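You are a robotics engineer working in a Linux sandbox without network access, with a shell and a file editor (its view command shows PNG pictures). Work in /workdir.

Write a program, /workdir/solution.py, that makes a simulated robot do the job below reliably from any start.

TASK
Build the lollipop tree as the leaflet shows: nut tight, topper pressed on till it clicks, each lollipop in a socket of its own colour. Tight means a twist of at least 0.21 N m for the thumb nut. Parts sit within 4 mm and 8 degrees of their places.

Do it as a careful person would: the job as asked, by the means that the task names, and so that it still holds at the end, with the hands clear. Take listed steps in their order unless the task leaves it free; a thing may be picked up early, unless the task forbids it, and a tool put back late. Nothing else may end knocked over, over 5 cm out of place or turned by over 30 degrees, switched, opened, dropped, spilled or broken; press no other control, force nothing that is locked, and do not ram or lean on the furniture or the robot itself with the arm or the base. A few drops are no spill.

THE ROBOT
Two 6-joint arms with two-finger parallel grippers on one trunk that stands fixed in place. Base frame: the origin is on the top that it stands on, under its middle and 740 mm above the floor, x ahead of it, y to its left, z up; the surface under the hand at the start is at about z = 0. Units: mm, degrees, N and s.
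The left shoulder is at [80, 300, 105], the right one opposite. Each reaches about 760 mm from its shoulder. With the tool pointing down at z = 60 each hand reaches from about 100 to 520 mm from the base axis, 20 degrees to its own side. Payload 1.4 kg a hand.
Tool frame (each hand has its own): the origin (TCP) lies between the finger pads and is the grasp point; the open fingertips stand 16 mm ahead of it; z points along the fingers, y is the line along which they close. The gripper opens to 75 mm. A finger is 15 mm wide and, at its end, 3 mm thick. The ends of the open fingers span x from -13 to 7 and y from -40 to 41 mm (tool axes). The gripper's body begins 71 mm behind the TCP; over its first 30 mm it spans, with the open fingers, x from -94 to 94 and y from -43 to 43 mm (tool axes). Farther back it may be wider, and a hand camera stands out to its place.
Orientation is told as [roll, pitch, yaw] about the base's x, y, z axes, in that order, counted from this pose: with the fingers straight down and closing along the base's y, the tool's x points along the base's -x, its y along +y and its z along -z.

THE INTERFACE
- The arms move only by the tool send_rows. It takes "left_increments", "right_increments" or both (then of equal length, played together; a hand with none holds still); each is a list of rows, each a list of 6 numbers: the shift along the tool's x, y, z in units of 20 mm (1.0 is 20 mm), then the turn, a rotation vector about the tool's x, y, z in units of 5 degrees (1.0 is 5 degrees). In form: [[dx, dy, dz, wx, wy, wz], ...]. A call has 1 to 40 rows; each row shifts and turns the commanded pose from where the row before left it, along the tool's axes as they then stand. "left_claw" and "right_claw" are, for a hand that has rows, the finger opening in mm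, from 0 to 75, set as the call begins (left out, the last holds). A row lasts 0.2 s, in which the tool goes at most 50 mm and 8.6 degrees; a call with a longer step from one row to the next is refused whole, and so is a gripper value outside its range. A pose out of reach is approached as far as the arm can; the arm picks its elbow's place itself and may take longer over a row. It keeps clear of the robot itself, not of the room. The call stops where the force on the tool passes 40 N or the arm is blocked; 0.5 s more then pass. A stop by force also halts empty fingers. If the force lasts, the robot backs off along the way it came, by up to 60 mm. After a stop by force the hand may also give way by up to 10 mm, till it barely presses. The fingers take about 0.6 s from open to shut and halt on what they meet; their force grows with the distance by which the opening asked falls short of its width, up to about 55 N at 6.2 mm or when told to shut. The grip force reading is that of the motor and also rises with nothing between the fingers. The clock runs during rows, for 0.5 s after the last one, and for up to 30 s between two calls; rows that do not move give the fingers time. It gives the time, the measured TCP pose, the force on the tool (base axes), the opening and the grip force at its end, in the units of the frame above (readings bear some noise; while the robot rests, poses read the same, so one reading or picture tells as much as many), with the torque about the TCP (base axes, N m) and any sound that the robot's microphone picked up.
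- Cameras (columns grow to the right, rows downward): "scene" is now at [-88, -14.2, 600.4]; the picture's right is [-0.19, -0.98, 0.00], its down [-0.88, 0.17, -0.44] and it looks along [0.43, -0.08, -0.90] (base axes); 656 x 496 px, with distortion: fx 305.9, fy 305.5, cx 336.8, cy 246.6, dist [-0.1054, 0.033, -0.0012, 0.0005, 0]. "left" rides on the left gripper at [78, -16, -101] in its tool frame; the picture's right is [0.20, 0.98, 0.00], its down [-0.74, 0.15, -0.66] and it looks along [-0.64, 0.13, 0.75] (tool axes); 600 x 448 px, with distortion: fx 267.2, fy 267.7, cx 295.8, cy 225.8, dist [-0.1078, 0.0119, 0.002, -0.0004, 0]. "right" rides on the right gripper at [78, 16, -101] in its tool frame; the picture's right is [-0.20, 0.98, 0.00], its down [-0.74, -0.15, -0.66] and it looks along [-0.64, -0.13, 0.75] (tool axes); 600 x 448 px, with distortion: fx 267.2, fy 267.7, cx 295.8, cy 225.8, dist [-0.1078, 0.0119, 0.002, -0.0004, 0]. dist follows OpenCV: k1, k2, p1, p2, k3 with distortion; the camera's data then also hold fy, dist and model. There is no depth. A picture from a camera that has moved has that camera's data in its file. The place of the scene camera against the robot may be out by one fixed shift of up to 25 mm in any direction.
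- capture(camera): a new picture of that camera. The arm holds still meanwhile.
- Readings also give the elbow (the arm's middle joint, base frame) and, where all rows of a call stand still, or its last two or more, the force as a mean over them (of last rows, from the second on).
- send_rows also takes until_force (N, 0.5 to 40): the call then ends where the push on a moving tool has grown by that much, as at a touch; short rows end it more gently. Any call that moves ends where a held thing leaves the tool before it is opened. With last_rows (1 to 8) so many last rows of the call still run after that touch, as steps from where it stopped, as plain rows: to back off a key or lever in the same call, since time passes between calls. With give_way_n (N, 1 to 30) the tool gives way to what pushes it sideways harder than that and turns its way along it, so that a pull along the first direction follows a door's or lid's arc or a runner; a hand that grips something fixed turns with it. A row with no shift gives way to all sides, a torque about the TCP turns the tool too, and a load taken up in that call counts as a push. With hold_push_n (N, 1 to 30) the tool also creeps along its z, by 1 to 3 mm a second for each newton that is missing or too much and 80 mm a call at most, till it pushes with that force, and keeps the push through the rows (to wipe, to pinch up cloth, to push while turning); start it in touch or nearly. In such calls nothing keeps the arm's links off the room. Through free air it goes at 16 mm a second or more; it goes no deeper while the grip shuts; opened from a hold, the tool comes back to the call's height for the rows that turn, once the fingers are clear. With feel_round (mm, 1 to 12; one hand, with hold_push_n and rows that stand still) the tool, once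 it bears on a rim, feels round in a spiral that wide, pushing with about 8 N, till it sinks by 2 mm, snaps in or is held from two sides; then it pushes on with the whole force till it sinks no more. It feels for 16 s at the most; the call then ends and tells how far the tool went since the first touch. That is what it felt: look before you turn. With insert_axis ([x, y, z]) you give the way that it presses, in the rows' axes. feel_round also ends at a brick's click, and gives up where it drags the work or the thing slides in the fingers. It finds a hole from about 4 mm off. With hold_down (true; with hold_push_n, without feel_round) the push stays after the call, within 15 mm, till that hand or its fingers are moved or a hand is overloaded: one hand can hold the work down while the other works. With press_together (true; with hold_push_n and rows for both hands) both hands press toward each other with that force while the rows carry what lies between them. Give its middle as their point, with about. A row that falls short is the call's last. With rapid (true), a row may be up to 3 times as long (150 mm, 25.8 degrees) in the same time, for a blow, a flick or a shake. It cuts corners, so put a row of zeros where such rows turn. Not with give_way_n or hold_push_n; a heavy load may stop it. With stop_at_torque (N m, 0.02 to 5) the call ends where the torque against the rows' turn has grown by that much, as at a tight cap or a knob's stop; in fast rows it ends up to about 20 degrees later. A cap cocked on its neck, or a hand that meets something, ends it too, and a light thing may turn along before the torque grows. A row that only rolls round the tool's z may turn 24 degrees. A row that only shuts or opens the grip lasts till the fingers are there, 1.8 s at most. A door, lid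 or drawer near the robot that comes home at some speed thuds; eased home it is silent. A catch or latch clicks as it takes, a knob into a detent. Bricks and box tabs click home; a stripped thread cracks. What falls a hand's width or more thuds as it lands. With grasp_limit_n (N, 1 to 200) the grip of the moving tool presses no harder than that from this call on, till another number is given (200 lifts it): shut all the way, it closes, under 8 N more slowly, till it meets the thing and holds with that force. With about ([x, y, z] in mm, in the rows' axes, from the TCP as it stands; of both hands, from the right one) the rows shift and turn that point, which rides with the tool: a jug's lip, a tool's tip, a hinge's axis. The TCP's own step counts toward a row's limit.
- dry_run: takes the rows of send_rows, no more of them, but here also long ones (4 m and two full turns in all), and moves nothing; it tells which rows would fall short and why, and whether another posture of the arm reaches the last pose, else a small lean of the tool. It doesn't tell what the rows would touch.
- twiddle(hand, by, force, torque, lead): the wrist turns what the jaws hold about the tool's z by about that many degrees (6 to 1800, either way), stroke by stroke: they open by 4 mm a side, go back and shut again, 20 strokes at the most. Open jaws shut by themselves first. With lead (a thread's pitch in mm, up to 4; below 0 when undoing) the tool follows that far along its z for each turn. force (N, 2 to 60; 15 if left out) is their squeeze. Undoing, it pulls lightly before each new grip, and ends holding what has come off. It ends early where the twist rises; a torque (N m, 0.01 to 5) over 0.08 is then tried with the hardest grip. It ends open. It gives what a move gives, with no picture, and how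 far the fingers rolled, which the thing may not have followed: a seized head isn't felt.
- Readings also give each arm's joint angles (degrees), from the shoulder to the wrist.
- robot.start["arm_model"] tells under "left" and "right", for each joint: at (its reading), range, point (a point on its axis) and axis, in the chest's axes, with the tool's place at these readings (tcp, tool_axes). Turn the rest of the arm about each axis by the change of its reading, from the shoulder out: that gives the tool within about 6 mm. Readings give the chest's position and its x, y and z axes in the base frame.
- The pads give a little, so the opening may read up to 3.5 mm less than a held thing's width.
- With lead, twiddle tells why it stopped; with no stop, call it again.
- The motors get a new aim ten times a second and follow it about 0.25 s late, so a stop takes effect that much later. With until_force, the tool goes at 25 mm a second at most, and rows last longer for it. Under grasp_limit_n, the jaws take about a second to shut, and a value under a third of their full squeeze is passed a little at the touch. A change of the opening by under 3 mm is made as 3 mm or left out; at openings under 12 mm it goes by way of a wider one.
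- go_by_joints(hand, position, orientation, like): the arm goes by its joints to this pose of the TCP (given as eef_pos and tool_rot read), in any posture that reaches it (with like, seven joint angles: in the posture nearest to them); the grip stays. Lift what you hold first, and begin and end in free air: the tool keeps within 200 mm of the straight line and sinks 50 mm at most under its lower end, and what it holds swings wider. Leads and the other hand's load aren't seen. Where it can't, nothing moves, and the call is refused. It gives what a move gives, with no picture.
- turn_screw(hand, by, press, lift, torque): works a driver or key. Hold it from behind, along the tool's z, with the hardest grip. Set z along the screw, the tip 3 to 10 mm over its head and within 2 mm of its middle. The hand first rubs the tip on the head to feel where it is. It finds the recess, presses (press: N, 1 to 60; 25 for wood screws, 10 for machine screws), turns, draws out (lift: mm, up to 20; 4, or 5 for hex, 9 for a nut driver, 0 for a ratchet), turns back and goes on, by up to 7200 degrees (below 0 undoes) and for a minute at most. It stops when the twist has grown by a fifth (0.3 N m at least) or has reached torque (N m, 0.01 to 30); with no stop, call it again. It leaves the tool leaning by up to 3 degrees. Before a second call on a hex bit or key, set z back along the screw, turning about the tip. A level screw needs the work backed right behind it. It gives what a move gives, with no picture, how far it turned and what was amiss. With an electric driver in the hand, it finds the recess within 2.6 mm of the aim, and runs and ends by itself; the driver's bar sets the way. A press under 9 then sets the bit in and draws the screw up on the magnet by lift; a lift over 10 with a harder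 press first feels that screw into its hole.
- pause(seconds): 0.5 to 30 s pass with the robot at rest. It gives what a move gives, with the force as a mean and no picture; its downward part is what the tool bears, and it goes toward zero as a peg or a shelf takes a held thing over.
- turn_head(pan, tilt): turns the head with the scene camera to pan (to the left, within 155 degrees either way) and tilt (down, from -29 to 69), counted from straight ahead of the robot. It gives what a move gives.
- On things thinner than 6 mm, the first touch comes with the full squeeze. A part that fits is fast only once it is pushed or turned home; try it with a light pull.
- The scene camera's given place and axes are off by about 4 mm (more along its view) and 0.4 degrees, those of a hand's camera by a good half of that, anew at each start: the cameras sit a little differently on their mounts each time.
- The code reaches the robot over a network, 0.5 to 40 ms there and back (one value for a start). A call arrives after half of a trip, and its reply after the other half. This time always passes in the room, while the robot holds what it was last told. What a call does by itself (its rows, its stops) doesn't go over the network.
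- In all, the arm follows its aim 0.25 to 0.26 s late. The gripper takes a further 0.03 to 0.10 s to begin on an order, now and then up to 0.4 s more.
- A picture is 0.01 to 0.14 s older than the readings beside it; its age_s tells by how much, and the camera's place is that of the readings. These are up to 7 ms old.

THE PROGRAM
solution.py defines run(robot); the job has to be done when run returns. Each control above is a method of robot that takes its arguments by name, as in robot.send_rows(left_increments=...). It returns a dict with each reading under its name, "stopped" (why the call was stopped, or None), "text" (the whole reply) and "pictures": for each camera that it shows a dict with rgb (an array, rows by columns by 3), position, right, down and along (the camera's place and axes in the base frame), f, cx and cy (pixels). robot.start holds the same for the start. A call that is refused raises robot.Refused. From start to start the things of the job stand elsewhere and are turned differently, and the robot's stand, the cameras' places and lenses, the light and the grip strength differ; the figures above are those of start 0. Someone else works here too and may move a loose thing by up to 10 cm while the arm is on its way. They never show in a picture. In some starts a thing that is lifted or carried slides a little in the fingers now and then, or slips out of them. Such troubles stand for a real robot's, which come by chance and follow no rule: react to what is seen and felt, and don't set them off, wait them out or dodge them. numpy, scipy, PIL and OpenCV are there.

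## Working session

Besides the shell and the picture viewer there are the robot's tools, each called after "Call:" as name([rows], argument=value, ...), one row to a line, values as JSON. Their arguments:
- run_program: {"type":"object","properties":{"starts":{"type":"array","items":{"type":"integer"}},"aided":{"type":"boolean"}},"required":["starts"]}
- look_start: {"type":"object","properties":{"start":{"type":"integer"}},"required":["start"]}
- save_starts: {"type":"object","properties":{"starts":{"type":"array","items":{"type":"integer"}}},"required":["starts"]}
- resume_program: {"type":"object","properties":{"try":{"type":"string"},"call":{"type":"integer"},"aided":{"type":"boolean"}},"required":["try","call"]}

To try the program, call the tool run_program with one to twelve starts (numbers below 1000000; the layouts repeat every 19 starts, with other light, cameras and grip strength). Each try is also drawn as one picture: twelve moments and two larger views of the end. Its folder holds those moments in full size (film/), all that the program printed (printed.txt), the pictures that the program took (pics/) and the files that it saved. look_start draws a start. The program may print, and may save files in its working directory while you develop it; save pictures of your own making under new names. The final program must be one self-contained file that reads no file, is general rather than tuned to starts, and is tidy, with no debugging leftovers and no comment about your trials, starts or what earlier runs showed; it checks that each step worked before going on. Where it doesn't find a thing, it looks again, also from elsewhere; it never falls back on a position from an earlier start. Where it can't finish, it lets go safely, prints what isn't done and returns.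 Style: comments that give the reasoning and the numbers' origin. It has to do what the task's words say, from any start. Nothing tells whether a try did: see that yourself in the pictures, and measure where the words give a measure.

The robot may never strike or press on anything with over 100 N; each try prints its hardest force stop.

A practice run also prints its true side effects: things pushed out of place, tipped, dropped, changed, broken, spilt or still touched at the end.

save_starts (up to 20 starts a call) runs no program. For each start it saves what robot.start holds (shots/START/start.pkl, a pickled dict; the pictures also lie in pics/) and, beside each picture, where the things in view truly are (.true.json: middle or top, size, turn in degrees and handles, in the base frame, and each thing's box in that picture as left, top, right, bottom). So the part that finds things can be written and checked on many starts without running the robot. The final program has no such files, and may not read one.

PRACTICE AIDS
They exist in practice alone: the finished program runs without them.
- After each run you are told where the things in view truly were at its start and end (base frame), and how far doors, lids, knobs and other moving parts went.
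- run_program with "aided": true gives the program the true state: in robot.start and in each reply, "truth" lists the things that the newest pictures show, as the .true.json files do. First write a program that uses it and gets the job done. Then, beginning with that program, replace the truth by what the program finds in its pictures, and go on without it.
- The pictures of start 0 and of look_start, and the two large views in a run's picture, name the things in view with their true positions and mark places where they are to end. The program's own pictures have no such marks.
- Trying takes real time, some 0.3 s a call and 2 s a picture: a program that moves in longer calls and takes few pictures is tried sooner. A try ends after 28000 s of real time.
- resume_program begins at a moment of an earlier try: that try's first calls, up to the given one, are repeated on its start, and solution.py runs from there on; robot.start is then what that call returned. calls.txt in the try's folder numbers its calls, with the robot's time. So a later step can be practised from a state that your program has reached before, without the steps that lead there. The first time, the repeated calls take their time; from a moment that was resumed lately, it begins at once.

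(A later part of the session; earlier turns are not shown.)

```bash
cd /workdir && cat src/80_handling.py
```

```text
# ----------------------------------------------------------------------------------------------
# Taking things and putting them down
# ----------------------------------------------------------------------------------------------

PLAYS = (26, 20, 12)  # how much wider than a thing the fingers open, as room allows


class Handling(Workplace):
    """The workplace, with the means to move what lies loose on it."""

    def __init__(self, robot):
        super().__init__(robot)
        self.plays = PLAYS
        self.failed = []  # grasps that came to nothing
        self.searched = None  # the place round which things were last looked for
        self.pries_left = 4

    def clearances(self, arm, thing, grasps, part, play, wanted=True):
        """For any array of grasps, the least gap round the hand and the way by which it lifts the thing.

        That way is straight up, or else back along the fingers; from a rack it is along the stick.
        """
        others, balls = self.known([thing]), load_balls(thing)
        space, obstacles = Space(arm, others + rest_of(thing, part), width_of(thing, part) + play), Obstacles(others)
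        touching = min(0, obstacles.gap(balls[None, :, :3], balls[:, 3])[0]) - 1.5
        gaps, outs = np.full(grasps.shape[:-2], -99.0), np.zeros(grasps.shape[:-2] + (3,))
        for out in [-thing.axis] if racked(thing) else [Z, -grasps[..., :3, 2]]:
            out = np.broadcast_to(out, outs.shape)
            gap = space.way_gap(approaches(grasps, out), wanted & (gaps < 3) & (out[..., 2] > 0.3))
            for lift in LIFTS[1:]:
                good = gap > 0
                gap[good] -= 99 * (obstacles.gap(balls[:, :3] + lift * out[good][:, None], balls[:, 3]) < touching)
            outs[gap > gaps], gaps = out[gap > gaps], np.maximum(gap, gaps)
        return gaps, outs

    def grasp_scores(self, arm, thing, grasps, part, wanted=True):
        """A score for each grasp: by how clear the hand is, and how unlike it is to those that failed."""
        wanted = wanted & (wedged_in(thing, self.things) is None)
        gaps, outs = self.clearances(arm, thing, grasps, part, self.plays[-1], wanted)
        scores = np.where(gaps > LEAST_GAP, 2 * np.minimum(gaps, 6), -99)  # 6 mm is all the room that it needs
        scores = scores - askew(thing, grasps, part) - 2 * (outs[..., 2] < 1)
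        for failed in self.failed:
            alike = np.exp(2 * (np.sum(grasps[..., :3, :3] * failed[:3, :3], (-1, -2)) - 3))  # 1/e at 40 degrees
            scores -= 12 * alike * (norm(grasps[..., :3, 3] - failed[:3, 3]) < 25)
        if self.plays is not PLAYS:  # the hand may come nearer to the robot than its shape is known
            asked, scores = scores, np.full(len(scores), -99.0)
            for k in np.argsort(-asked)[:min(40, (asked > -40).sum())]:
                self.park()
                if abs(arm.opening - width_of(thing, part) - self.plays[-1]) > 1:
                    arm.claw(width_of(thing, part) + self.plays[-1])
                scores[k] = asked[k] - arm.objection(shift(HOVER * outs[k]) @ grasps[k], grasps[k])
        return scores

    def fitting_scores(self, goal, more=()):
        """For each arm, how well the goal is reached in each hold and turn of the grasp."""
        held, costs = holds(goal.thing)
        rated = []
        for arm in self.arms:
            scores = goal.rate(Space(arm, self.known() + list(more), width_of(goal.thing) + 10), held)[0]
            if "tier" in goal.thing.kind:  # its hole fits the post in two ways
                scores = np.maximum(scores, np.roll(scores, len(TURNS) // 2, 1))
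            else:  # any turn will do; the fewer are clear, the less the hold may differ from the one meant
                scarce = np.array([0, 30, 12, 4, 1, 0])[np.minimum((scores > 0).sum(1), 5)]
                scores = (scores.max(1) - scarce)[:, None] + np.zeros(len(TURNS))
            rated.append(scores - costs[:, None])
        return rated

    def best_grasp(self, things, rated):
        """Arm, thing and pose of the best grasp from which one of the things can be fitted; or None."""
        best, plan = -40, None
        for thing, (arm, fitting) in product(things, zip(self.arms, rated)):
            grasps = fitting_grasps(thing, stances(thing))
            scores = self.grasp_scores(arm, thing, grasps, BODY, fitting > -40) + fitting
            if scores.max() > best:
                best, plan = scores.max(), (arm, thing, grasps[np.unravel_index(scores.argmax(), scores.shape)])
        return plan

    def free_spots(self, thing, rated, n=1500):
        """Poses in which a thing could lie clear of all others, and what each is worth as its next place."""
        places = RNG.uniform([70, -520, 0], [520, 520, 0], (n, 3))
        lying = laid_flat(thing.at(turn(1, 90 * (thing.kind in STALKED))))
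        poses = shift(places) @ turn(2, RNG.uniform(0, 360, n)) @ lying
        balls = load_balls(thing.at(np.eye(4)))
        middles = carry(poses, balls[:, :3])
        room = Obstacles(self.known([thing])).gap(middles, balls[:, 3])
        poses = poses[(room > 18) & self.on_table(middles, 50).all(1)][:250]
        # A place where no arm can take it for fitting is worth the more, the nearer it is to both.
        worth = -20 - np.max([norm(poses[:, :3, 3] - arm.foot) for arm in self.arms], 0) / 10
        turns = slice(18, 19) if thing.kind in STALKED else slice(0, None, 3)  # a lying stick is taken from above
        if rated is None:  # it will wait there while the tree grows
            worth -= np.maximum(0, 220 - norm(poses[:, :3, 3] - self.tree[0].place)) / 2
        for arm, fitting in zip(self.arms, rated or []):
            space = Space(arm, self.known([thing]), width_of(thing) + 24)
            gaps = space.way_gap(approaches(fitting_grasps(thing, poses)[:, :, turns], Z), fitting[:, turns] > -40)
            # Two holds that will do leave some room for it to roll.
            scores = np.where(gaps > 4, 2 * np.minimum(gaps, 6) + fitting[:, turns], -99)
            scores = np.sort(scores.reshape(len(poses), -1))
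            worth = np.maximum(worth, (2 * scores[:, -1] + np.maximum(scores[:, -2], 0)) / 3)
        # Near the robot's own body the controller may bar a hand.
        from_trunk = np.min([norm(poses[:, :3, 3] - t.place) for t in self.room if t.kind == "trunk"], 0)
        return poses, worth - np.maximum(0, 200 - from_trunk) / 5 - norm(poses[:, :3, 3] - thing.place) / 100

    def laying_plan(self, arm, thing, width, held, spots):
        """For each way that a thing is held (tool poses in its frame) and each spot, the tool's pose and a score."""
        space = Space(arm, self.known([thing]), width + 10)
        if thing.kind in STALKED:  # it may lie on any side: the one that keeps the hand off the table and upright
            rolls = turn(2, np.arange(0, 360, 3.0))
            tools = spots[0] @ rolls[:, None] @ held
            lowest = (carry(tools, space.hand[:, :3])[..., 2] - space.hand[:, 3]).min(-1)
            steep = np.abs(tools[..., 2, 1]) > 0.5  # it would stay on the lower finger
            held = rolls[(np.minimum(lowest, 3) - 10 * tools[..., 2, 2] - 99 * steep).argmax(0)] @ held
        poses = spots @ held[:, None]
        gaps = space.way_gap(approaches(poses, Z))
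        return poses, np.where(gaps > 0, 2 * np.minimum(gaps, 6), -999)

    def best_shift(self, thing, rated):
        """Score, arm and grasp for laying a thing where it is better taken, with the spots and their worth."""
        spots, worth = self.free_spots(thing, rated)
        best, plan = -300, None
        for arm, part in product(self.arms if len(spots) else [], handles(thing)):
            grasps = any_grasps(thing, part)
            scores = self.grasp_scores(arm, thing, grasps, part)
            good = np.argsort(-scores - RNG.uniform(0, 3, len(scores)))[:16]
            good = good[scores[good] > -40]
            near = np.argsort(-np.where(norm(spots[:, :3, 3] - arm.foot) < 480, worth, -999))[:50]
            if len(good):
                held = inverse(thing.pose) @ grasps[good]
                laying = self.laying_plan(arm, thing, width_of(thing, part), held, spots[near])[1]
                total = scores[good] + (laying + worth[near]).max(1)
                if total.max() > best:
                    best, plan = total.max(), ((arm, thing, grasps[good[total.argmax()]], part), spots, worth)
        return best, plan

    def reach(self, arm, pose):
        """Takes a hand to the pose from which it goes straight into a tight place, and comes back to."""
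        self.park(but=arm)
        self.travel(arm, arm.joints(pose))
        arm.way_back = pose, arm.width + 10 if arm.load else arm.opening

    def finds_as_known(self, thing, view):
        """Places a thing anew by a close view. If it or a neighbour has gone, it looks for them instead."""
        fit = refit(thing, [view], self.known([thing]), (6, 3, 1.2))
        sure, pose = belief(thing, fit), fit.pose
        if thing.kind in STALKED and sure < 0.7:
            sure, pose = best_of([(sure, pose), *fits_by_halves(thing.at(pose), [view], self.known([thing]))])
        if thing.kind in STALKED and sure < 0.6 and not rests(thing):
            sure, pose = best_of([(sure, pose), fit_stalk(thing, [view], self.known([thing]))])
        log("seen", thing.name, sure, pose[:3, 3] - thing.place)
        # A neighbour that has gone from its place may now lie under the fingers.
        fresh = self.searched is not None and norm(self.searched - thing.place) < 5
        neighbours = [t for t in self.loose_parts() if t is not thing and norm(t.place - thing.place) < 220]
        lost = [t for t in neighbours if not fresh and self.gone(t, [view])] + [thing] * int(sure < 0.4)
        self.searched = thing.place if lost else None
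        if lost:
            log("lost", [t.name for t in lost])
            self.things = [t for t in self.things if t not in lost]
            self.search(lost[-1].place * [1, 1, 0])
        else:
            thing.pose = pose
        return not lost

    def pick(self, arm, thing, grasp, part=BODY):
        """Takes a thing and lifts it; tells whether it did."""
        width, before = width_of(thing, part), thing.pose
        rooms = [(play, *self.clearances(arm, thing, grasp[None], part, play)) for play in self.plays]
        play, _, (out,) = max(rooms, key=lambda room: min(room[0] / 2, room[1][0] + 4))
        if abs(arm.opening - width - play) > 1:
            arm.claw(width + play)
        self.failed.append(grasp)
        self.reach(arm, shift(HOVER * out) @ grasp)
        if not self.finds_as_known(thing, snap(arm)):
            return False
        after = thing.pose if "tier" in thing.kind else frame(thing.place, thing.axis, before[:3, 0])
        grasp = after @ inverse(before) @ grasp
        moved = norm(grasp[:3, 3] - self.failed[-1][:3, 3]) > 3
        if moved and self.clearances(arm, thing, grasp[None], part, play)[0][0] < 0:
            return False
        arm.way_back = shift(HOVER * out) @ grasp, arm.opening
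        try:
            there = not arm.line(shift(7 * out) @ grasp) and arm.settle(grasp, (0, 0, 8))
        except Barred:
            self.failed += [grasp] * 2  # that is no matter of chance
            arm.back_out()
            return False
        if there:
            arm.claw(0)
        log("shut", there, part, out, arm.opening, step_of(inverse(grasp) @ arm.pose), arm.force)
        self.things.remove(thing)
        if not there or not max(1, width - 4.5) < arm.opening < width + 3:
            arm.back_out()
            self.search(thing.place * [1, 1, 0])
            return False
        load = thing.at(inverse(arm.pose) @ thing.pose)
        if part == BODY:  # the fingers have drawn it to their middle
            load.pose = shift(-middle_of(load) * Y) @ load.pose
        if thing.kind in RINGS and load.axis[2] > 0:
            load.pose = end_for_end(load)
        arm.load, arm.width = load, width
        self.failed.pop()
        arm.back_out()
        return True

    def measure_load(self, arm, views):
        """Finds how the held thing sits in the fingers; tells how sure that is."""
        held, others = arm.held, self.things + self.tree
        if held.kind in STALKED:
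            sure, pose = fit_stalk(held, views, others + [arm.as_seen()], arm.pose[:3, 1])
        else:
            if held.kind == "nut":  # over the white tier its wall mirrors that, and only its face looks like brass
                held.solids = [rod((HEIGHTS["nut"] - 0.6) * Z, HEIGHTS["nut"] * Z, width_of(held) / 2, "brass")]
            fit = Fit(held, views, (2, 1, 2, 2, 4, 3), (4, 2, 1), others, arm.pose)
            sure, pose = belief(held, fit), fit.pose
        log("held", sure, (inverse(arm.pose) @ pose - arm.load.pose)[:3, 3], step_of(inverse(arm.pose) @ pose @ inverse(arm.load.pose))[3:], arm.opening)
        if sure > 0.3:
            arm.load.pose = inverse(arm.pose) @ pose
        return sure

    def lay_down(self, arm, spots, worth):
        """Lays the held thing at the best of the spots; from a little higher if the hand would meet the table."""
        thing, held = arm.held, inverse(arm.load.pose)[None]
        for drop in (0.5, 6, 12, 18, 24) if len(spots) else ():
            poses, scores = self.laying_plan(arm, thing, arm.width, held, shift(drop * Z) @ spots)
            if scores.max() > 0:
                break
        else:
            raise Trouble(f"there is no room to lay the {thing.name} down")
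        pose = poses[0, (scores[0] + worth).argmax()]
        self.reach(arm, shift(HOVER * Z) @ pose)
        arm.line(shift(7 * Z) @ pose, 8)
        arm.settle(pose, middle_of(arm.load), 1.0)
        thing.pose, arm.load = laid_flat(arm.held), None
        self.things.append(thing)
        arm.back_out()
        log("laid", self.things[-1].place, drop)

    def shift_aside(self, things, rated):
        """Lays one of the things where it is better taken; tells whether there was a grasp for that.

        If need be, it makes do with less distance from the robot itself, then with less room round the fingers.
        """
        usual = self.room, self.plays
        near = trunk([arm.foot for arm in self.arms], 0) + [thing for thing in self.room if thing.kind != "trunk"]
        for self.room, self.plays in usual, (near, (12,)), (near, (7,)):
            try:
                _, plan = best_of([self.best_shift(thing, rated) for thing in things] + [(-999, None)])
                taken = plan and self.pick(*plan[0])
            finally:
                self.room, self.plays = usual
            if taken:
                self.lay_down(plan[0][0], *plan[1:])
            if plan:
                return True
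        return False

    def prying_plan(self, thing, rack):
        """The arm and the way with the tips nearest to the rack's middle, where they hold it down best; or None."""
        ways, plans = prying_ways(thing, rack), []
        tips = carry(inverse(rack.pose) @ ways[:, 0], TIP_CORNERS)[:, 0, :2]
        on_rack = (np.abs(tips) < rack.solids[0].half[:2] - 8).all(1)
        for arm in self.arms:
            space = Space(arm, self.known([thing, rack]), 40)
            gaps = space.way_gap(np.concatenate([ways, OVER_BALL @ ways[:, 3:]], 1), on_rack)
            plans += [(norm(tips[k]) - min(gaps[k], 12) / 2, arm, k) for k in np.flatnonzero(gaps > 4)]
        return min(plans, key=lambda plan: plan[0])[1:] if plans else None

    def pry_out(self, thing):
        """Eases a wedged lollipop out, as a claw hammer draws a nail, and lays it down; tells whether it tried.

        The wood grips the stick with some 40 N and the rack weighs 1.5, so a pull would only lift the rack.
        """
        rack = wedged_in(thing, self.things)
        plan = rack and self.pries_left and self.prying_plan(thing, rack)
        if not plan:
            return False
        log("pry plan", plan and (plan[0].name, plan[1]))
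        (arm, k), self.pries_left = plan, self.pries_left - 1
        arm.claw(40)
        self.reach(arm, OVER_BALL @ prying_ways(thing, rack)[k, 10])  # from there the ball doesn't hide the stick
        if not self.finds_as_known(thing, snap(arm)):
            return True
        way = prying_ways(thing, rack)[k]
        rests = forward(arm.joints(way), arm.side)
        self.things.remove(thing)
        arm.way_back = OVER_BALL @ way[3], 40
        arm.line(OVER_BALL @ way[3])
        arm.line(shift(10 * Z) @ way[0])
        arm.settle(shift(3 * Z) @ way[0], FINGERTIP)
        arm.press(rests[0], -12 * Z, FINGERTIP)
        arm.claw(0)
        log("shut", arm.opening)
        if 1 < arm.opening < 7:
            arm.way_back = shift(HOVER * Z) @ way[-1], 14
            # The stick comes in jerks, and one may stop a call; the next then takes up the rest.
            for rest in [*rests[1:], rests[-1]]:
                arm.press(rest, -12 * Z, FINGERTIP)
                log("bear", (arm.reply["stopped"] or "")[:20], (carry(arm.pose, [FINGERTIP]) - carry(way[0], [FINGERTIP]))[0], angle(arm.pose[:3, 2], way[0][:3, 2]), arm.force, arm.opening)
            arm.line(shift(45 * Z) @ way[-1], 5)
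            fit = refit(rack, [snap(arm)], [], (30, 16, 8, 4, 2))
            log("rack", fit.quality, fit.pose[:3, 3] - rack.place, bearing(fit.pose[:3, 0]), arm.opening, tru(arm.robot, thing.name, thing.place))
            if fit.quality > 0.5 and arm.opening > 1:  # the rack has stayed on the table
                rack.pose = fit.pose
                arm.load, arm.width = thing.at(inverse(way[0]) @ thing.pose), width_of(thing, STICK)
            else:
                arm.line(way[-1], 5)
        arm.back_out()
        if arm.load:
            self.lay_down(arm, *self.free_spots(arm.held, None))
            thing = self.things.pop()  # the stick has slid in the fingers, so it doesn't lie just where it was meant to
        self.search(thing.place * [1, 1, 0])
        return True

    def walled_in(self):
        """The lollipops, and the topper, that no hand could take once the tree is up."""
        crown = Thing("crown", [rod(40 * Z, 145 * Z, 108), rod(145 * Z, 215 * Z, 80)], self.tree[0].pose)
        near = [thing for thing in self.things if thing.kind in STALKED and norm(thing.place - crown.place) < 260]
        self.room.append(crown)
        walled = [thing for thing in near
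                  if all(self.grasp_scores(arm, thing, any_grasps(thing, part), part).max() < -20
                         for arm, part in product(self.arms, handles(thing)))]
        self.room.remove(crown)
        return walled

    def fetch(self, goal):
        """Gets the goal's part into a hand, held so that it can be fitted; gives that arm."""
        rated = self.fitting_scores(goal)
        if max(scores.max() for scores in rated) < -40:
            raise Trouble(f"no hand can reach the place of the {goal.thing.name}")
        for _ in range(8):
            things = [thing for thing in self.things if thing.name == goal.thing.name]
            plan = self.best_grasp(things, rated)
            if not things:
                self.search()
                if not any(thing.name == goal.thing.name for thing in self.things):
                    break
            elif plan:
                if self.pick(*plan):
                    return plan[0]
            elif not (any(map(self.pry_out, things)) or self.shift_aside(things, rated)):
                neighbours = [t for t in self.loose_parts()
                              if t not in things and any(norm(t.place - thing.place) < 130 for thing in things)]
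                if not self.shift_aside(neighbours, None):
                    break
        self.failed.clear()
        raise Trouble(f"the {goal.thing.name} couldn't be found or taken")
```

```bash
cd /workdir && cat src/85_building.py
```

```text
# ----------------------------------------------------------------------------------------------
# Looking at the tree
# ----------------------------------------------------------------------------------------------

class Watching(Handling):
    """The workplace, with the means to measure the tree and what is held over it."""

    @property
    def tiers(self):
        return [thing for thing in self.tree if "tier" in thing.kind]

    def move_tree(self, motion):
        for thing in self.tree:
            thing.pose = motion @ thing.pose

    def measure_post(self):
        """Finds the post's place and turn from straight above, where its chamfer shows grey on red."""
        thing = self.tree[0]
        views = self.look_at(thing.place + CHAMFER * Z, 2, (120, 160), (82, 90))
        if not views:
            raise Trouble("no arm can look down the post")
        yaws, scores = np.arange(0, 180, 3.0), 0
        # Eight spots on the two chamfers, and eight beside the post's long sides.
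        spots = [(a * x, b * y, CHAMFER + 1)
                 for x, y in ((6.5, 0), (6.5, 3), (0, 7), (3, 7)) for a, b in product((-1, 1), repeat=2)]
        for view in views:
            red = likeness(tint(view.colours(carry(shift(thing.place) @ turn(2, yaws), spots))), "red")
            scores = scores + red[:, 8:].sum(1) - red[:, :8].sum(1)
        rough = shift(thing.place) @ turn(2, yaws[ndimage.gaussian_filter1d(scores, 3, mode="wrap").argmax()])
        chamfer = Thing("chamfer", thing.solids[3:], rough)
        fits = [Fit(chamfer, [view], (2, 2, 0.1, 0.1, 0.1, 10), (2.5, 1.2, 0.8)) for view in views]
        steps = [step_of(inverse(rough) @ fit.pose) for fit in fits if fit.quality > 0.5]
        if not steps:
            raise Trouble("the post's turn can't be made out")
        self.move_tree(rough @ pose_of(np.median(steps, 0) * [1, 1, 0, 0, 0, 1]) @ inverse(thing.pose))
        log("post", thing.place, bearing(thing.pose[:3, 0]), np.array(steps)[:, 5])

    def measure_tree(self):
        """Finds anew how the tree stands: its base is loose, and the tiers have some play on the post."""
        guide = (self.tiers or self.tree)[0]
        views = self.look_at(guide.place + 45 * Z, 2, (180, 250), (40, 70))
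        fit = refit(guide, views, self.known([guide]))
        found = guide.at(fit.pose)
        if belief(guide, fit) < 0.4:
            self.park()
            views.append(self.head.look(bearing(guide.place)))
            found = find_large(guide, views, self.known(self.tree), norm((GRID - guide.place)[..., :2]) < 130)
        if not found:
            raise Trouble("the tree isn't in sight")
        log("tree", belief(guide, fit), step_of(inverse(guide.pose) @ found.pose))
        self.move_tree(laid_flat(found) @ inverse(laid_flat(guide)))
        for thing in self.tiers:
            fit = Fit(thing, views, (2, 2, 1, 0.5, 0.5, 3), (4, 2, 1.2), self.known([thing]))
            log("tier", belief(thing, fit), step_of(inverse(thing.pose) @ fit.pose))
            if belief(thing, fit) > 0.3:
                thing.pose = fit.pose
        if not self.tiers:
            self.measure_post()

    def watch(self, arm, goal):
        """Puts the free hand's camera where it sees the held stalk from the side; gives that arm, or None."""
        other, end = arm.partner, end_of(arm.held)
        seated = arm.as_thing(arm.joints(goal.seat @ inverse(arm.load.pose)))
        q, eyes = self.viewpoints(other, [arm.held.place, end - 40 * goal.out], (130, 280), (5, 70), [seated, arm.held])
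        blocking = Obstacles(self.things + self.tree + [arm.as_seen()])
        worths = {-6: 0.4, 12: 0.4, 32: 0.2}  # by the height over its end: the mouth, and two points of the stalk
        shown = sum(~blocking.hide(eyes, end + goal.out * up) * worth for up, worth in worths.items())
        # The holding hand's own camera can't tell how the stalk swings about the line of the grip.
        scores = shown * np.abs(unit(eyes - end) @ arm.pose[:3, 1]) * np.sqrt(150 / norm(eyes - end))
        for k in np.argsort(-scores)[:3]:
            try:
                if scores[k] > 0.15:
                    self.travel(other, q[k])
                    log("watch", len(q), scores[k], eyes[k] - end)
                    return other
            except Trouble:
                continue
        log("watch", len(q), "none")
        return None

    def views_of(self, goal, arms):
        """New views by these arms (None: the head), each shifted till the goal's mark is where it shows it.

        What is measured in them is then free of the cameras' own errors, which reach a millimetre or two.
        """
        views = [snap(arm) if arm else self.head.look(bearing(goal.parent.place)) for arm in arms]
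        tier, mark, beliefs = goal.parent, Thing("mark", [goal.mark], goal.parent.pose), []
        others = [thing for thing in self.tree if thing is not tier] + self.hands()
        for view in views:
            whole = Fit(tier, [view], (2, 2, 1, 0.3, 0.3, 1), (4, 2), others)
            close = Fit(mark.at(whole.pose), [view], (1, 1, 1, 0.1, 0.1, 0.1), (2, 1), others + [tier])
            off, ray = middle_of(mark.at(close.pose)) - middle_of(mark), unit(middle_of(mark) - view.eye)
            beliefs.append(max(belief(tier, whole), belief(mark, close) - 0.3))
            log(" view", belief(tier, whole), close.quality, off - ray * (off @ ray))
            if beliefs[-1] > 0.25:
                view.pose = shift(ray * (off @ ray) - off) @ view.pose
        if max(beliefs) < 0.25:
            raise Trouble("the tree isn't where it was")
        return views

    def sits(self, goal, views):
        """Whether the views show a part in its seat; None if they don't show the seat."""
        thing = goal.thing.at(goal.seat)
        if thing.kind in STALKED:  # its ball can't stay there unless the stalk is home
            thing = Thing("ball", thing.solids[:1], thing.pose)
        others = [other for other in self.tree if other.name != goal.thing.name or norm(other.place - thing.place) > 10]
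        fit = Fit(thing, views, (3, 3, 3, 1, 1, 3), (5, 2.5, 1.2), others + self.hands())
        log("sits", goal.thing.name, fit.count.sum(), belief(thing, fit), step_of(inverse(goal.seat) @ fit.pose))
        if fit.count.sum() < 20:
            return None
        return bool(belief(thing, fit) > 0.3 and -7 < goal.height_of(thing.at(fit.pose)) < 4)


# ----------------------------------------------------------------------------------------------
# Building the tree
# ----------------------------------------------------------------------------------------------

TIGHT = 0.36  # N m beyond the free nut's drag: well over the 0.21 asked, and half of what turns the base


class Builder(Watching):
    """The leaflet's steps."""

    def bring(self, arm, goal):
        """Holds the part over its place, turned about its axis as suits the hold; gives the slide."""
        turns = turn(2, np.arange(0, 360, 180 if "tier" in goal.thing.kind else 5))
        space = Space(arm, self.known(), width_of(goal.thing) + 10)
        scores, slides = (a[0] for a in goal.rate(space, arm.load.pose[None], turns))
        if scores.max() < 0:
            raise Trouble(f"the {goal.thing.name} sits badly in the fingers")
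        if goal.mark:  # the hand's camera should see the stalk and its place
            eyes = (goal.at(goal.start) @ turns @ inverse(arm.load.pose) @ arm.last_view.mount)[:, :3, 3]
            end = end_of(arm.load.at(goal.at(goal.start)))
            scores = scores + sum(2.5 * ~Obstacles(self.tree).hide(eyes, end + up * goal.out) for up in (0, 25))
        # Good turns to either side leave room to twist; chance makes a second try differ from the first.
        best = (scores + 0.1 * ndimage.gaussian_filter1d(np.maximum(scores, 0), 4, mode="wrap")
                + RNG.uniform(0, 0.5, len(turns))).argmax()
        goal.pose = goal.pose @ turns[best]
        log("bring", goal.thing.name, arm.name, scores[best], slides[best], angle(arm.load.axis, Z))
        self.reach(arm, goal.at(goal.start + 8) @ inverse(arm.load.pose))
        return slides[best]

    def line_up(self, arm, goal):
        """Puts the held part's end just over its place; tells whether the hold, as now known, allows that."""
        space = Space(arm, self.known(), width_of(goal.thing) + 6)
        if goal.rate(space, arm.load.pose[None], TURNS[:1])[0].max() < 0:
            return False
        arm.settle(goal.at(goal.start) @ inverse(arm.load.pose), end_of(arm.load), 0.4)
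        arm.way_back = goal.at(goal.start + 8) @ inverse(arm.load.pose), width_of(goal.thing) + 10
        return True

    def lower(self, arm, goal, height, twist):
        """Lowers the held part to this height over its seat, and tells whether it got there.

        Where it catches, the arm's softness leaves it bearing with a few newtons. It is then twisted
        and circled: turning takes away the friction that keeps it from centring.
        """
        phase = np.linspace(0, 360, 17)
        for radius in (0, 1.5, 3, 4.5):
            aside = shift(radius * heading(phase) * np.minimum(1, np.minimum(phase, 360 - phase) / 60)[:, None])
            poses = goal.at(height) @ aside @ turn(2, twist * np.sin(np.radians(phase))) @ inverse(arm.load.pose)
            if arm.follow(poses) if radius else arm.line(poses[0], 5):
                return False
            log("lower", height, radius, step_of(inverse(goal.at(height)) @ arm.held.pose), arm.force)
            if goal.height_of(arm.held) < height + 3.5:
                return True
        return False

    def leave(self, arm, goal):
        """Lets the part go in its seat and lifts the hand off it."""
        arm.load = None
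        self.tree.append(goal.thing.at(goal.seat))
        arm.back_out()

    def slip_on(self, goal):
        """Puts a sleeve, a tier or the nut onto the post."""
        arm = self.fetch(goal)
        twist = 6 if "tier" in goal.thing.kind else 20  # a tier has only the play of its hole on the post
        for _ in range(3):
            slide = self.bring(arm, goal)
            views = [snap(arm), self.head.look(bearing(goal.parent.place))]
            self.measure_load(arm, views[:1])
            guide = (self.tiers or self.tree)[0]
            fit = refit(guide, views, self.known([guide]) + self.hands(), (4, 2))
            log("guide", fit.count.sum(), belief(guide, fit), (fit.pose - guide.pose)[:3, 3])
            if fit.count.sum() > 30 and (belief(guide, fit) < 0.2 or norm((fit.pose - guide.pose)[:2, 3]) > 5):
                raise Trouble("the tree isn't where it was")
            # It goes 9 mm past each edge that it can catch on: the stud's tip, then the post's chamfer.
            heights = sorted({max(slide, z - goal.seat[2, 3]) for z in (STUD_TOP - 9, CHAMFER - 9, 0)}, reverse=True)
            if self.line_up(arm, goal) and all(self.lower(arm, goal, height, twist) for height in heights):
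                self.leave(arm, goal)
                return [snap(arm)]
            arm.back_out()
        raise Trouble(f"the {goal.thing.name} doesn't go onto the post")

    def plant(self, goal):
        """Puts a lollipop into its socket, or the topper onto the stud."""
        arm = self.fetch(goal)
        self.measure_load(arm, [snap(arm)])
        for _ in range(3):
            self.bring(arm, goal)
            watchers = arm, self.watch(arm, goal)

            def miss():
                """How far the stalk is off its place's middle, at the height of its end or of the mouth."""
                if self.measure_load(arm, self.views_of(goal, watchers)) < 0.3:
                    return np.inf
                off = norm(carry(inverse(goal.seat), [end_of(arm.held)])[0, :2])
                log(" off", carry(inverse(goal.seat), [end_of(arm.held)])[0, :2], goal.height_of(arm.held))
                dump(self, "over", arm, goal, watchers)
                return off

            ready = miss() < 30 and self.line_up(arm, goal)
            for _ in range(2):
                if not ready or miss() < 0.8:
                    break
                ready = self.line_up(arm, goal)
            stages = [(goal.start - 12, 0), (-1, 0)] if goal.thing.kind == "lollipop" else [(0, 15)]
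            down = ready and all(self.lower(arm, goal, *stage) for stage in stages)
            if down and miss() < 4 and goal.height_of(arm.held) < 7:  # a stick beside its socket would be 8 mm off
                self.leave(arm, goal)
                return self.views_of(goal, watchers)
            arm.back_out()
        raise Trouble(f"the {goal.thing.name} doesn't go into its place")

    def screw_plan(self, goal):
        """The arm, the nut's pose in its hand, and the first and last turn of the longest clear stroke."""
        plans, held = [], np.array([hold(goal.thing, 180 - tilt) for tilt in TILTS])
        ways = goal.at([0, 8, goal.start]) @ (TURNS @ inverse(held)[:, None])[:, :, None]
        for arm in self.arms:
            gaps = Space(arm, self.known([self.tree[-1]]), width_of(goal.thing) + 10).way_gap(ways)
            q = arm.joints(ways[:, :, 0])
            for k, first in product(range(len(held)), range(len(TURNS))):
                n = 0
                while n < 17 and gaps[k, first - n] > 4 and np.abs(q[k, first - n] - q[k, first]).max() <= 15 * n:
                    n += 1
                plans.append((n, arm, held[k], 10.0 * first, 10.0 * (first - n + 1)))
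        n, *plan = max(plans, key=lambda plan: plan[0])
        log("screw", n, plan[0].name, angle(plan[1][:3, 2], Z))
        if n < 4:
            raise Trouble("no hand has room to turn the nut")
        return plan

    def tighten(self, arm, grip, first, last, drag):
        """One stroke in small steps, with the twist read at rest after each; tells whether the nut is tight.

        The twist grows by 0.025 N m a degree once the nut bears. Where it stays high without growing,
        the base or the fingers are slipping, and more turning would gain nothing.
        """
        a, twist, high = first, 0, 0
        while a > last and twist < TIGHT and high < 5:
            a = max(last, a - (12 if twist < 0.1 and a < first else 4))
            arm.follow([grip(a)] * 3)
            twist = arm.torque[2] - drag
            high = high + 1 if twist > 0.26 else 0
            log("  twist", a, twist, arm.opening)
        return twist >= TIGHT or high == 5

    def screw(self, goal):
        """Runs the nut down its thread, stroke by stroke, and tightens it."""
        thing = self.tree[-1]
        arm, held, first, last = self.screw_plan(goal)
        opening, drags = width_of(thing) + 10, [0.05]

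        def grip(a):
            return goal.at(goal.height_of(thing)) @ turn(2, a) @ inverse(held)

        arm.claw(opening)
        self.reach(arm, goal.at(goal.start) @ turn(2, first) @ inverse(held))
        arm.line(grip(first))
        for _ in range(int(3 * 360 * (THREAD_TOP - goal.seat[2, 3]) / PITCH / (first - last))):  # thrice what it takes
            arm.settle(grip(first), held[:3, 3], 0.8)
            fit = Fit(thing, [snap(arm)], (1, 1, 2, 0.2, 0.2, 1), (3, 2, 1))
            if fit.quality > 0.4:
                thing.pose = goal.at(goal.height_of(thing.at(fit.pose)))
            arm.claw(0)
            log("stroke", fit.quality, goal.height_of(thing), arm.opening, np.median(drags))
            if abs(arm.opening - width_of(thing)) > 4:
                raise Trouble("the fingers missed the nut")
            tight = False
            if goal.height_of(thing) > 2.5:
                arm.follow([grip(a) for a in np.linspace(first, last, int((first - last) / 7) + 2)] + [grip(last)] * 2)
                drags.append(arm.torque[2])
            else:
                tight = self.tighten(arm, grip, first, last, np.median(drags))
            arm.line(arm.pose)
            arm.claw(opening)
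            here = first - (first + 20 - bearing((inverse(goal.seat) @ arm.pose @ held)[:3, 0])) % 360 + 20
            arm.follow([grip(a) for a in np.linspace(here, first, int(abs(first - here) / 7) + 2)])
            if tight:
                arm.back_out()
                thing.pose = goal.seat
                return
            thing.pose = goal.at(max(0, goal.height_of(thing) - PITCH * (first - last) / 360))
        raise Trouble("the nut doesn't come tight")

    def press_plan(self, thing):
        """The arm and the grasp on the topper's ball in which pressing it down bends the wrist least."""
        held = np.array([hold(thing, slant) for slant in range(-30, 51, 5)])
        grasps, plans = (thing.pose @ TURNS @ inverse(held)[:, None]).reshape(-1, 4, 4), []
        for arm in self.arms:
            space = Space(arm, self.known([thing]), width_of(thing) + PLAYS[-1])
            gaps, q = space.way_gap(shift([-8 * Z, 0 * Z, 40 * Z]) @ grasps[:, None]), arm.joints(grasps)
            lead = arm.lead(q, -30 * Z, thing.place)
            costs = np.where((gaps > 4) & (spare(q + lead) > 0), norm(lead * LEVERS), np.inf)
            plans.append((costs.min(), arm, grasps[costs.argmin()]))
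        cost, arm, grasp = min(plans, key=lambda plan: plan[0])
        if np.isinf(cost):
            raise Trouble("no hand can press on the topper")
        return arm, grasp

    def press_topper(self):
        """Takes the topper from above and presses it down, harder by steps, till it clicks."""
        thing = self.tree[-1]
        arm, grasp = self.press_plan(thing)
        middle = carry(inverse(grasp), [thing.place])[0]
        arm.claw(width_of(thing) + PLAYS[-1])
        self.reach(arm, shift(40 * Z) @ grasp)
        arm.line(grasp)
        arm.settle(grasp, middle)
        arm.claw(0)
        if abs(arm.opening - width_of(thing)) > 4:
            raise Trouble("the fingers missed the topper")
        rest, height, fast = arm.aim, arm.pose[2, 3], False
        for force in range(9, 37, 3):  # push fits take up to 30 N, and the robot stops at 40
            stopped = arm.press(rest, -force * Z, middle)
            log("press", force, stopped, arm.force, arm.pose[2, 3] - height, arm.reply.get("heard"))
            if stopped:
                raise Trouble("the arm gave up pressing the topper")
            if fast:  # this step more has seated it fully
                break
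            fast = "heard" in arm.reply["text"]
        if not fast:  # it may have clicked before; if so, a light pull won't lift it
            arm.press(rest, 3 * Z, middle)
            fast = arm.pose[2, 3] < height + 2
        arm.press(rest, 0 * Z, middle)
        arm.back_out()
        if not fast:
            raise Trouble("the topper didn't click")

    def socket_goals(self, tier):
        """The goals of a tier's lollipops, in an order in which none is walled in by the others."""
        goals, order = [], []
        for socket in tier.solids[2:]:
            thing = lollipop(socket.colour)
            pose = socket.pose @ shift(Z * (SOCKET_LENGTH / 2 - SOCKET_DEPTH + length_of(thing))) @ FLIP
            goals.append(Goal(thing, tier, pose, SOCKET_DEPTH + 4, mark=socket))
        while goals:  # the one that is easiest to reach with all the others in place comes last
            ease = [np.maximum(self.fitting_scores(goal, [g.thing.at(g.seat) for g in goals if g is not goal]), 0).sum()
                    for goal in goals]
            order.insert(0, goals.pop(np.argmax(ease)))
        return order
```

```bash
cd /workdir && cat src/90_job.py src/50_parts.py
```

```text
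# ----------------------------------------------------------------------------------------------
# The job
# ----------------------------------------------------------------------------------------------

class Job(Builder):
    """The steps in the leaflet's order, each checked, and tried again where it failed."""

    TRIES = 5

    def __init__(self, robot):
        super().__init__(robot)
        self.undone = ["the sleeves and tiers", "the nut", "the topper", "the lower lollipops", "the upper lollipops"]

    def free_hands(self):
        """Backs both hands out and lays down what they hold."""
        for arm in self.arms:
            arm.back_out()
        for arm in self.arms:
            if arm.load:
                self.lay_down(arm, *self.free_spots(arm.held, None))

    def recover(self):
        """Gets back to empty hands, and to knowing where the tree and the loose parts are."""
        near = min((arm.pose[:3, 3] for arm in self.arms), key=lambda place: place[2]) * [1, 1, 0]
        self.free_hands()
        self.measure_tree()
        if self.missing():
            self.search(near)

    def attempt(self, step, *arguments):
        failed = False
        for _ in range(self.TRIES):
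            try:
                if failed:
                    self.recover()
                return step(*arguments)
            except (Trouble, ValueError) as trouble:  # the second is a fit that had nothing to go by
                print(f"Trying again: {trouble}.")
                log("TROUBLE", trouble, [(f.name, f.lineno) for f in _tb.extract_tb(trouble.__traceback__)][1:])
                failed, reason = True, str(trouble)
        raise Trouble(reason)

    def confirm(self, goal, views):
        """Whether a part sits in its seat; where these views don't show that, it looks from elsewhere."""
        if views and self.sits(goal, views):
            return True
        return self.sits(goal, self.look_at(goal.seat[:3, 3], 2, (170, 240), (20, 60)))

    def fit(self, goal):
        """Gets a part into its seat, and sees that it is there."""
        views = (self.plant if goal.thing.kind in STALKED else self.slip_on)(goal)
        # The short sleeve is red on red and can't be seen; the height of the tier on it tells.
        if goal.thing.kind != "short sleeve" and self.confirm(goal, views) is False:
            self.tree.pop()
            raise Trouble(f"the {goal.thing.name} isn't in its seat")
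        ck(self, goal.thing.kind.replace(" ", ""))

    def make_room(self):
        """Lays aside what would be out of reach later."""
        for _ in range(8):
            if not self.shift_aside(self.walled_in(), None):
                break

    def stack(self):
        """The sleeves and the tiers."""
        self.attempt(self.make_room)
        self.attempt(self.measure_post)
        z = HEIGHTS["base"]
        for thing in sleeve("short sleeve"), tier("large tier"), sleeve("long sleeve"), tier("small tier"):
            self.attempt(self.fit, Goal(thing, self.tree[0], shift(z * Z), STUD_TOP + 5 - z, (0, 12, 25, 40)))
            z += HEIGHTS[thing.kind]

    def fasten(self):
        """The nut."""
        self.attempt(self.fit, Goal(nut(), self.tree[0], shift(THREAD_TOP * Z), STUD_TOP + 4 - THREAD_TOP, (0, 12)))
        self.attempt(self.screw, Goal(nut(), self.tree[0], shift(STACK_TOP * Z), STUD_TOP + 8 - STACK_TOP))
        self.attempt(self.measure_tree)
        ck(self, "tight")

    def crown(self):
        """The topper. Its place is given on the upper tier, which the cameras can see, and lined up by the nut."""
        upper, thing = self.tiers[1], topper()
        hub = HEIGHTS[upper.kind]
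        pose = shift(Z * (hub + STUD_TOP - STACK_TOP - TOPPER_DEPTH + length_of(thing))) @ FLIP
        mark = rod(Z * hub, Z * (hub + HEIGHTS["nut"]), width_of(nut()) / 2, "brass")
        goal = Goal(thing, upper, pose, TOPPER_DEPTH + 4, mark=mark)

        def set_and_press():
            if self.tree[-1].kind == "topper" and self.confirm(goal, []) is False:  # a failed press took it off
                self.tree.pop()
            if self.tree[-1].kind != "topper":
                self.fit(goal)
            self.press_topper()

        self.attempt(set_and_press)
        self.attempt(self.measure_tree)
        ck(self, "pressed")

    def empty_sockets(self, goals):
        """Those of the goals whose seats are empty when the tree is looked at from round about."""
        self.measure_tree()
        views = self.look_at(self.tiers[1].place, 3, (200, 260), (30, 65))
        empty = [goal for goal in goals if self.sits(goal, views) is False and self.confirm(goal, []) is False]
        self.tree = [thing for thing in self.tree if all(norm(thing.place - goal.seat[:3, 3]) > 10 for goal in empty)]
        return empty

    def fill(self, tier):
        """A tier's lollipops; gives the goals that are left. One that fails doesn't hold up the others."""
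        goals = left = self.socket_goals(tier)
        for _ in range(2):
            for goal in left:
                try:
                    self.attempt(self.fit, goal)
                except Trouble as trouble:
                    print(f"Leaving it for now: {trouble}.")
                    self.attempt(self.recover)
            left = self.attempt(self.empty_sockets, goals)
            if not left:
                break
        return left

    def build(self):
        for arm in self.arms:  # straight up and back from where they wait, which is clear of everything
            arm.sweep([arm.q - [0, 25, 0, 0, 0, 0], np.r_[arm.q[0], PARKED[1:]]])
        for tries_left in (2, 1, 0):
            try:
                self.survey()
                break
            except (Trouble, ValueError):
                if not tries_left:
                    raise
        if self.missing():
            self.search()
        ck(self, "survey")
        for step in self.stack, self.fasten, self.crown:
            step()
            self.undone.pop(0)
        for thing in self.tiers:
            left = self.fill(thing)
            self.undone.pop(0)
            self.undone += [f"a {goal.thing.name} in the {thing.name}" for goal in left]

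    def finish(self):
        """Lets go of everything and takes the hands clear, as far as that can be done."""
        for step in self.free_hands, self.park:
            try:
                step()
            except (Trouble, ValueError) as trouble:
                print(f"While clearing the hands: {trouble}.")
        print("Not done: " + "; ".join(self.undone) if self.undone else "The tree is built.")


def main(robot):
    job = Job(robot)
    try:
        job.build()
    except Exception as trouble:  # whatever it was, the hands still have to be cleared
        print(f"Giving up: {trouble}.")
        log("GAVE UP", _tb.format_exc())
    job.finish()


# ----------------------------------------------------------------------------------------------
# The kit. Sizes (mm) were measured in calibrated pictures of the parts.
# ----------------------------------------------------------------------------------------------

STALKED, RINGS = ("lollipop", "topper"), ("short sleeve", "long sleeve", "nut")
HEIGHTS = {"base": 22, "short sleeve": 22, "large tier": 15.5, "long sleeve": 45.5, "small tier": 15.5, "nut": 13.5}
CHAMFER, SHOULDER, STUD_TOP = 112, 119.5, 150.5  # heights on the post
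STACK_TOP = sum(HEIGHTS.values()) - HEIGHTS["nut"]
THREAD_TOP, PITCH = 128, 1.25  # over its thread the stud is plain, and the nut slides
TOPPER_DEPTH = 8.5  # how far it goes onto the stud
SOCKET_LENGTH, SOCKET_DEPTH = 25, 21
RACK_TOP, RACK_CELL = 25, 48  # a rack has a hole in the middle of each square of this size


def lollipop(colour):
    """Head, twist of the wrapper, stick. Its origin is the head's middle; z runs down the stick."""
    solids = [ball((0, 0, 0), 12.6, colour), rod(12 * Z, 22.3 * Z, 2.5, colour, 5.3),
              rod(22.3 * Z, 77.2 * Z, 1.9, "white")]
    return Thing("lollipop", solids, colour=colour, name=colour + " lollipop")


def topper():
    """Ball, stem and foot, with axes like a lollipop's."""
    solids = [ball((0, 0, 0), 19.5, "pink"), rod(19 * Z, 36 * Z, 4.8, "white"), rod(36 * Z, 41 * Z, 4.8, "white", 8),
              rod(41 * Z, 52.3 * Z, 8, "white", 12.6)]
    return Thing("topper", solids, colour="pink")


def sleeve(kind):
    return Thing(kind, [rod(0 * Z, HEIGHTS[kind] * Z, 14, "red")], colour="red")


def nut():
    return Thing("nut", [rod(0 * Z, HEIGHTS["nut"] * Z, 15.9, "brass")], colour="brass")


def tier(kind):
    """Hub, disc and sockets, which lean out by 16 degrees. The hole's long side lies along x."""
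    radius, colours = (82, ("red", "yellow") * 4) if kind == "large tier" else (52, ("green", "purple", "orange") * 2)
    solids = [rod(3.5 * Z, HEIGHTS[kind] * Z, 13.5), rod(0 * Z, 3.5 * Z, radius, "white")]
    for k, colour in enumerate(colours):
        place = turn(2, 360 * k / len(colours)) @ shift((radius - 12, 0, 3.5)) @ turn(1, 16)
        solids.append(rod(*carry(place, [0 * Z, SOCKET_LENGTH * Z]), 5.9, colour))
    return Thing(kind, solids, colour="white")


def base():
    """Disc, its rise, the post (which mirrors the disc, so has no outline), its chamfer and the stud."""
    chamfer = block(shift(Z * (CHAMFER + SHOULDER) / 2), (16, 10, SHOULDER - CHAMFER), "steel")
    chamfer.corners[chamfer.corners[:, 2] > CHAMFER + 1, 0] *= 9 / 16
    solids = [rod(0 * Z, 11 * Z, 74.6, "red"), rod(11 * Z, HEIGHTS["base"] * Z, 70, None, 14),
              block(shift(Z * CHAMFER / 2), (16, 10, CHAMFER)), chamfer, rod(SHOULDER * Z, STUD_TOP * Z, 3.9)]
    return Thing("base", solids, colour="red")


def rack(length):
    solids = [block(shift(RACK_TOP / 2 * Z), (length, 90, RACK_TOP), "pine")]
    return Thing("rack", solids, colour="pine", name=f"{length} mm rack")


def leaflet():
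    """The sheet, from its lower edge, and the wedge behind it."""
    solids = [block(turn(1, 22.4) @ shift((2, 0, 146)), (4, 420, 292), "white"),
              block(shift((90, 0, 60)), (80, 420, 120))]
    return Thing("leaflet", solids, colour="white")


def length_of(thing):
    """From the ball's middle to the other end."""
    return thing.solids[-1].pose[2, 3] + thing.solids[-1].half[2]


def middle_of(thing):
    """The middle of the solid by which it is taken."""
    return (thing.pose @ thing.solids[0].pose)[:3, 3]


def end_of(thing):
    """The middle of the end that goes into or onto its place."""
    return thing.place + thing.axis * (length_of(thing) if thing.kind in STALKED else 0)


def width_of(thing, part=0):
    return 2 * thing.solids[part].extent[0]
```

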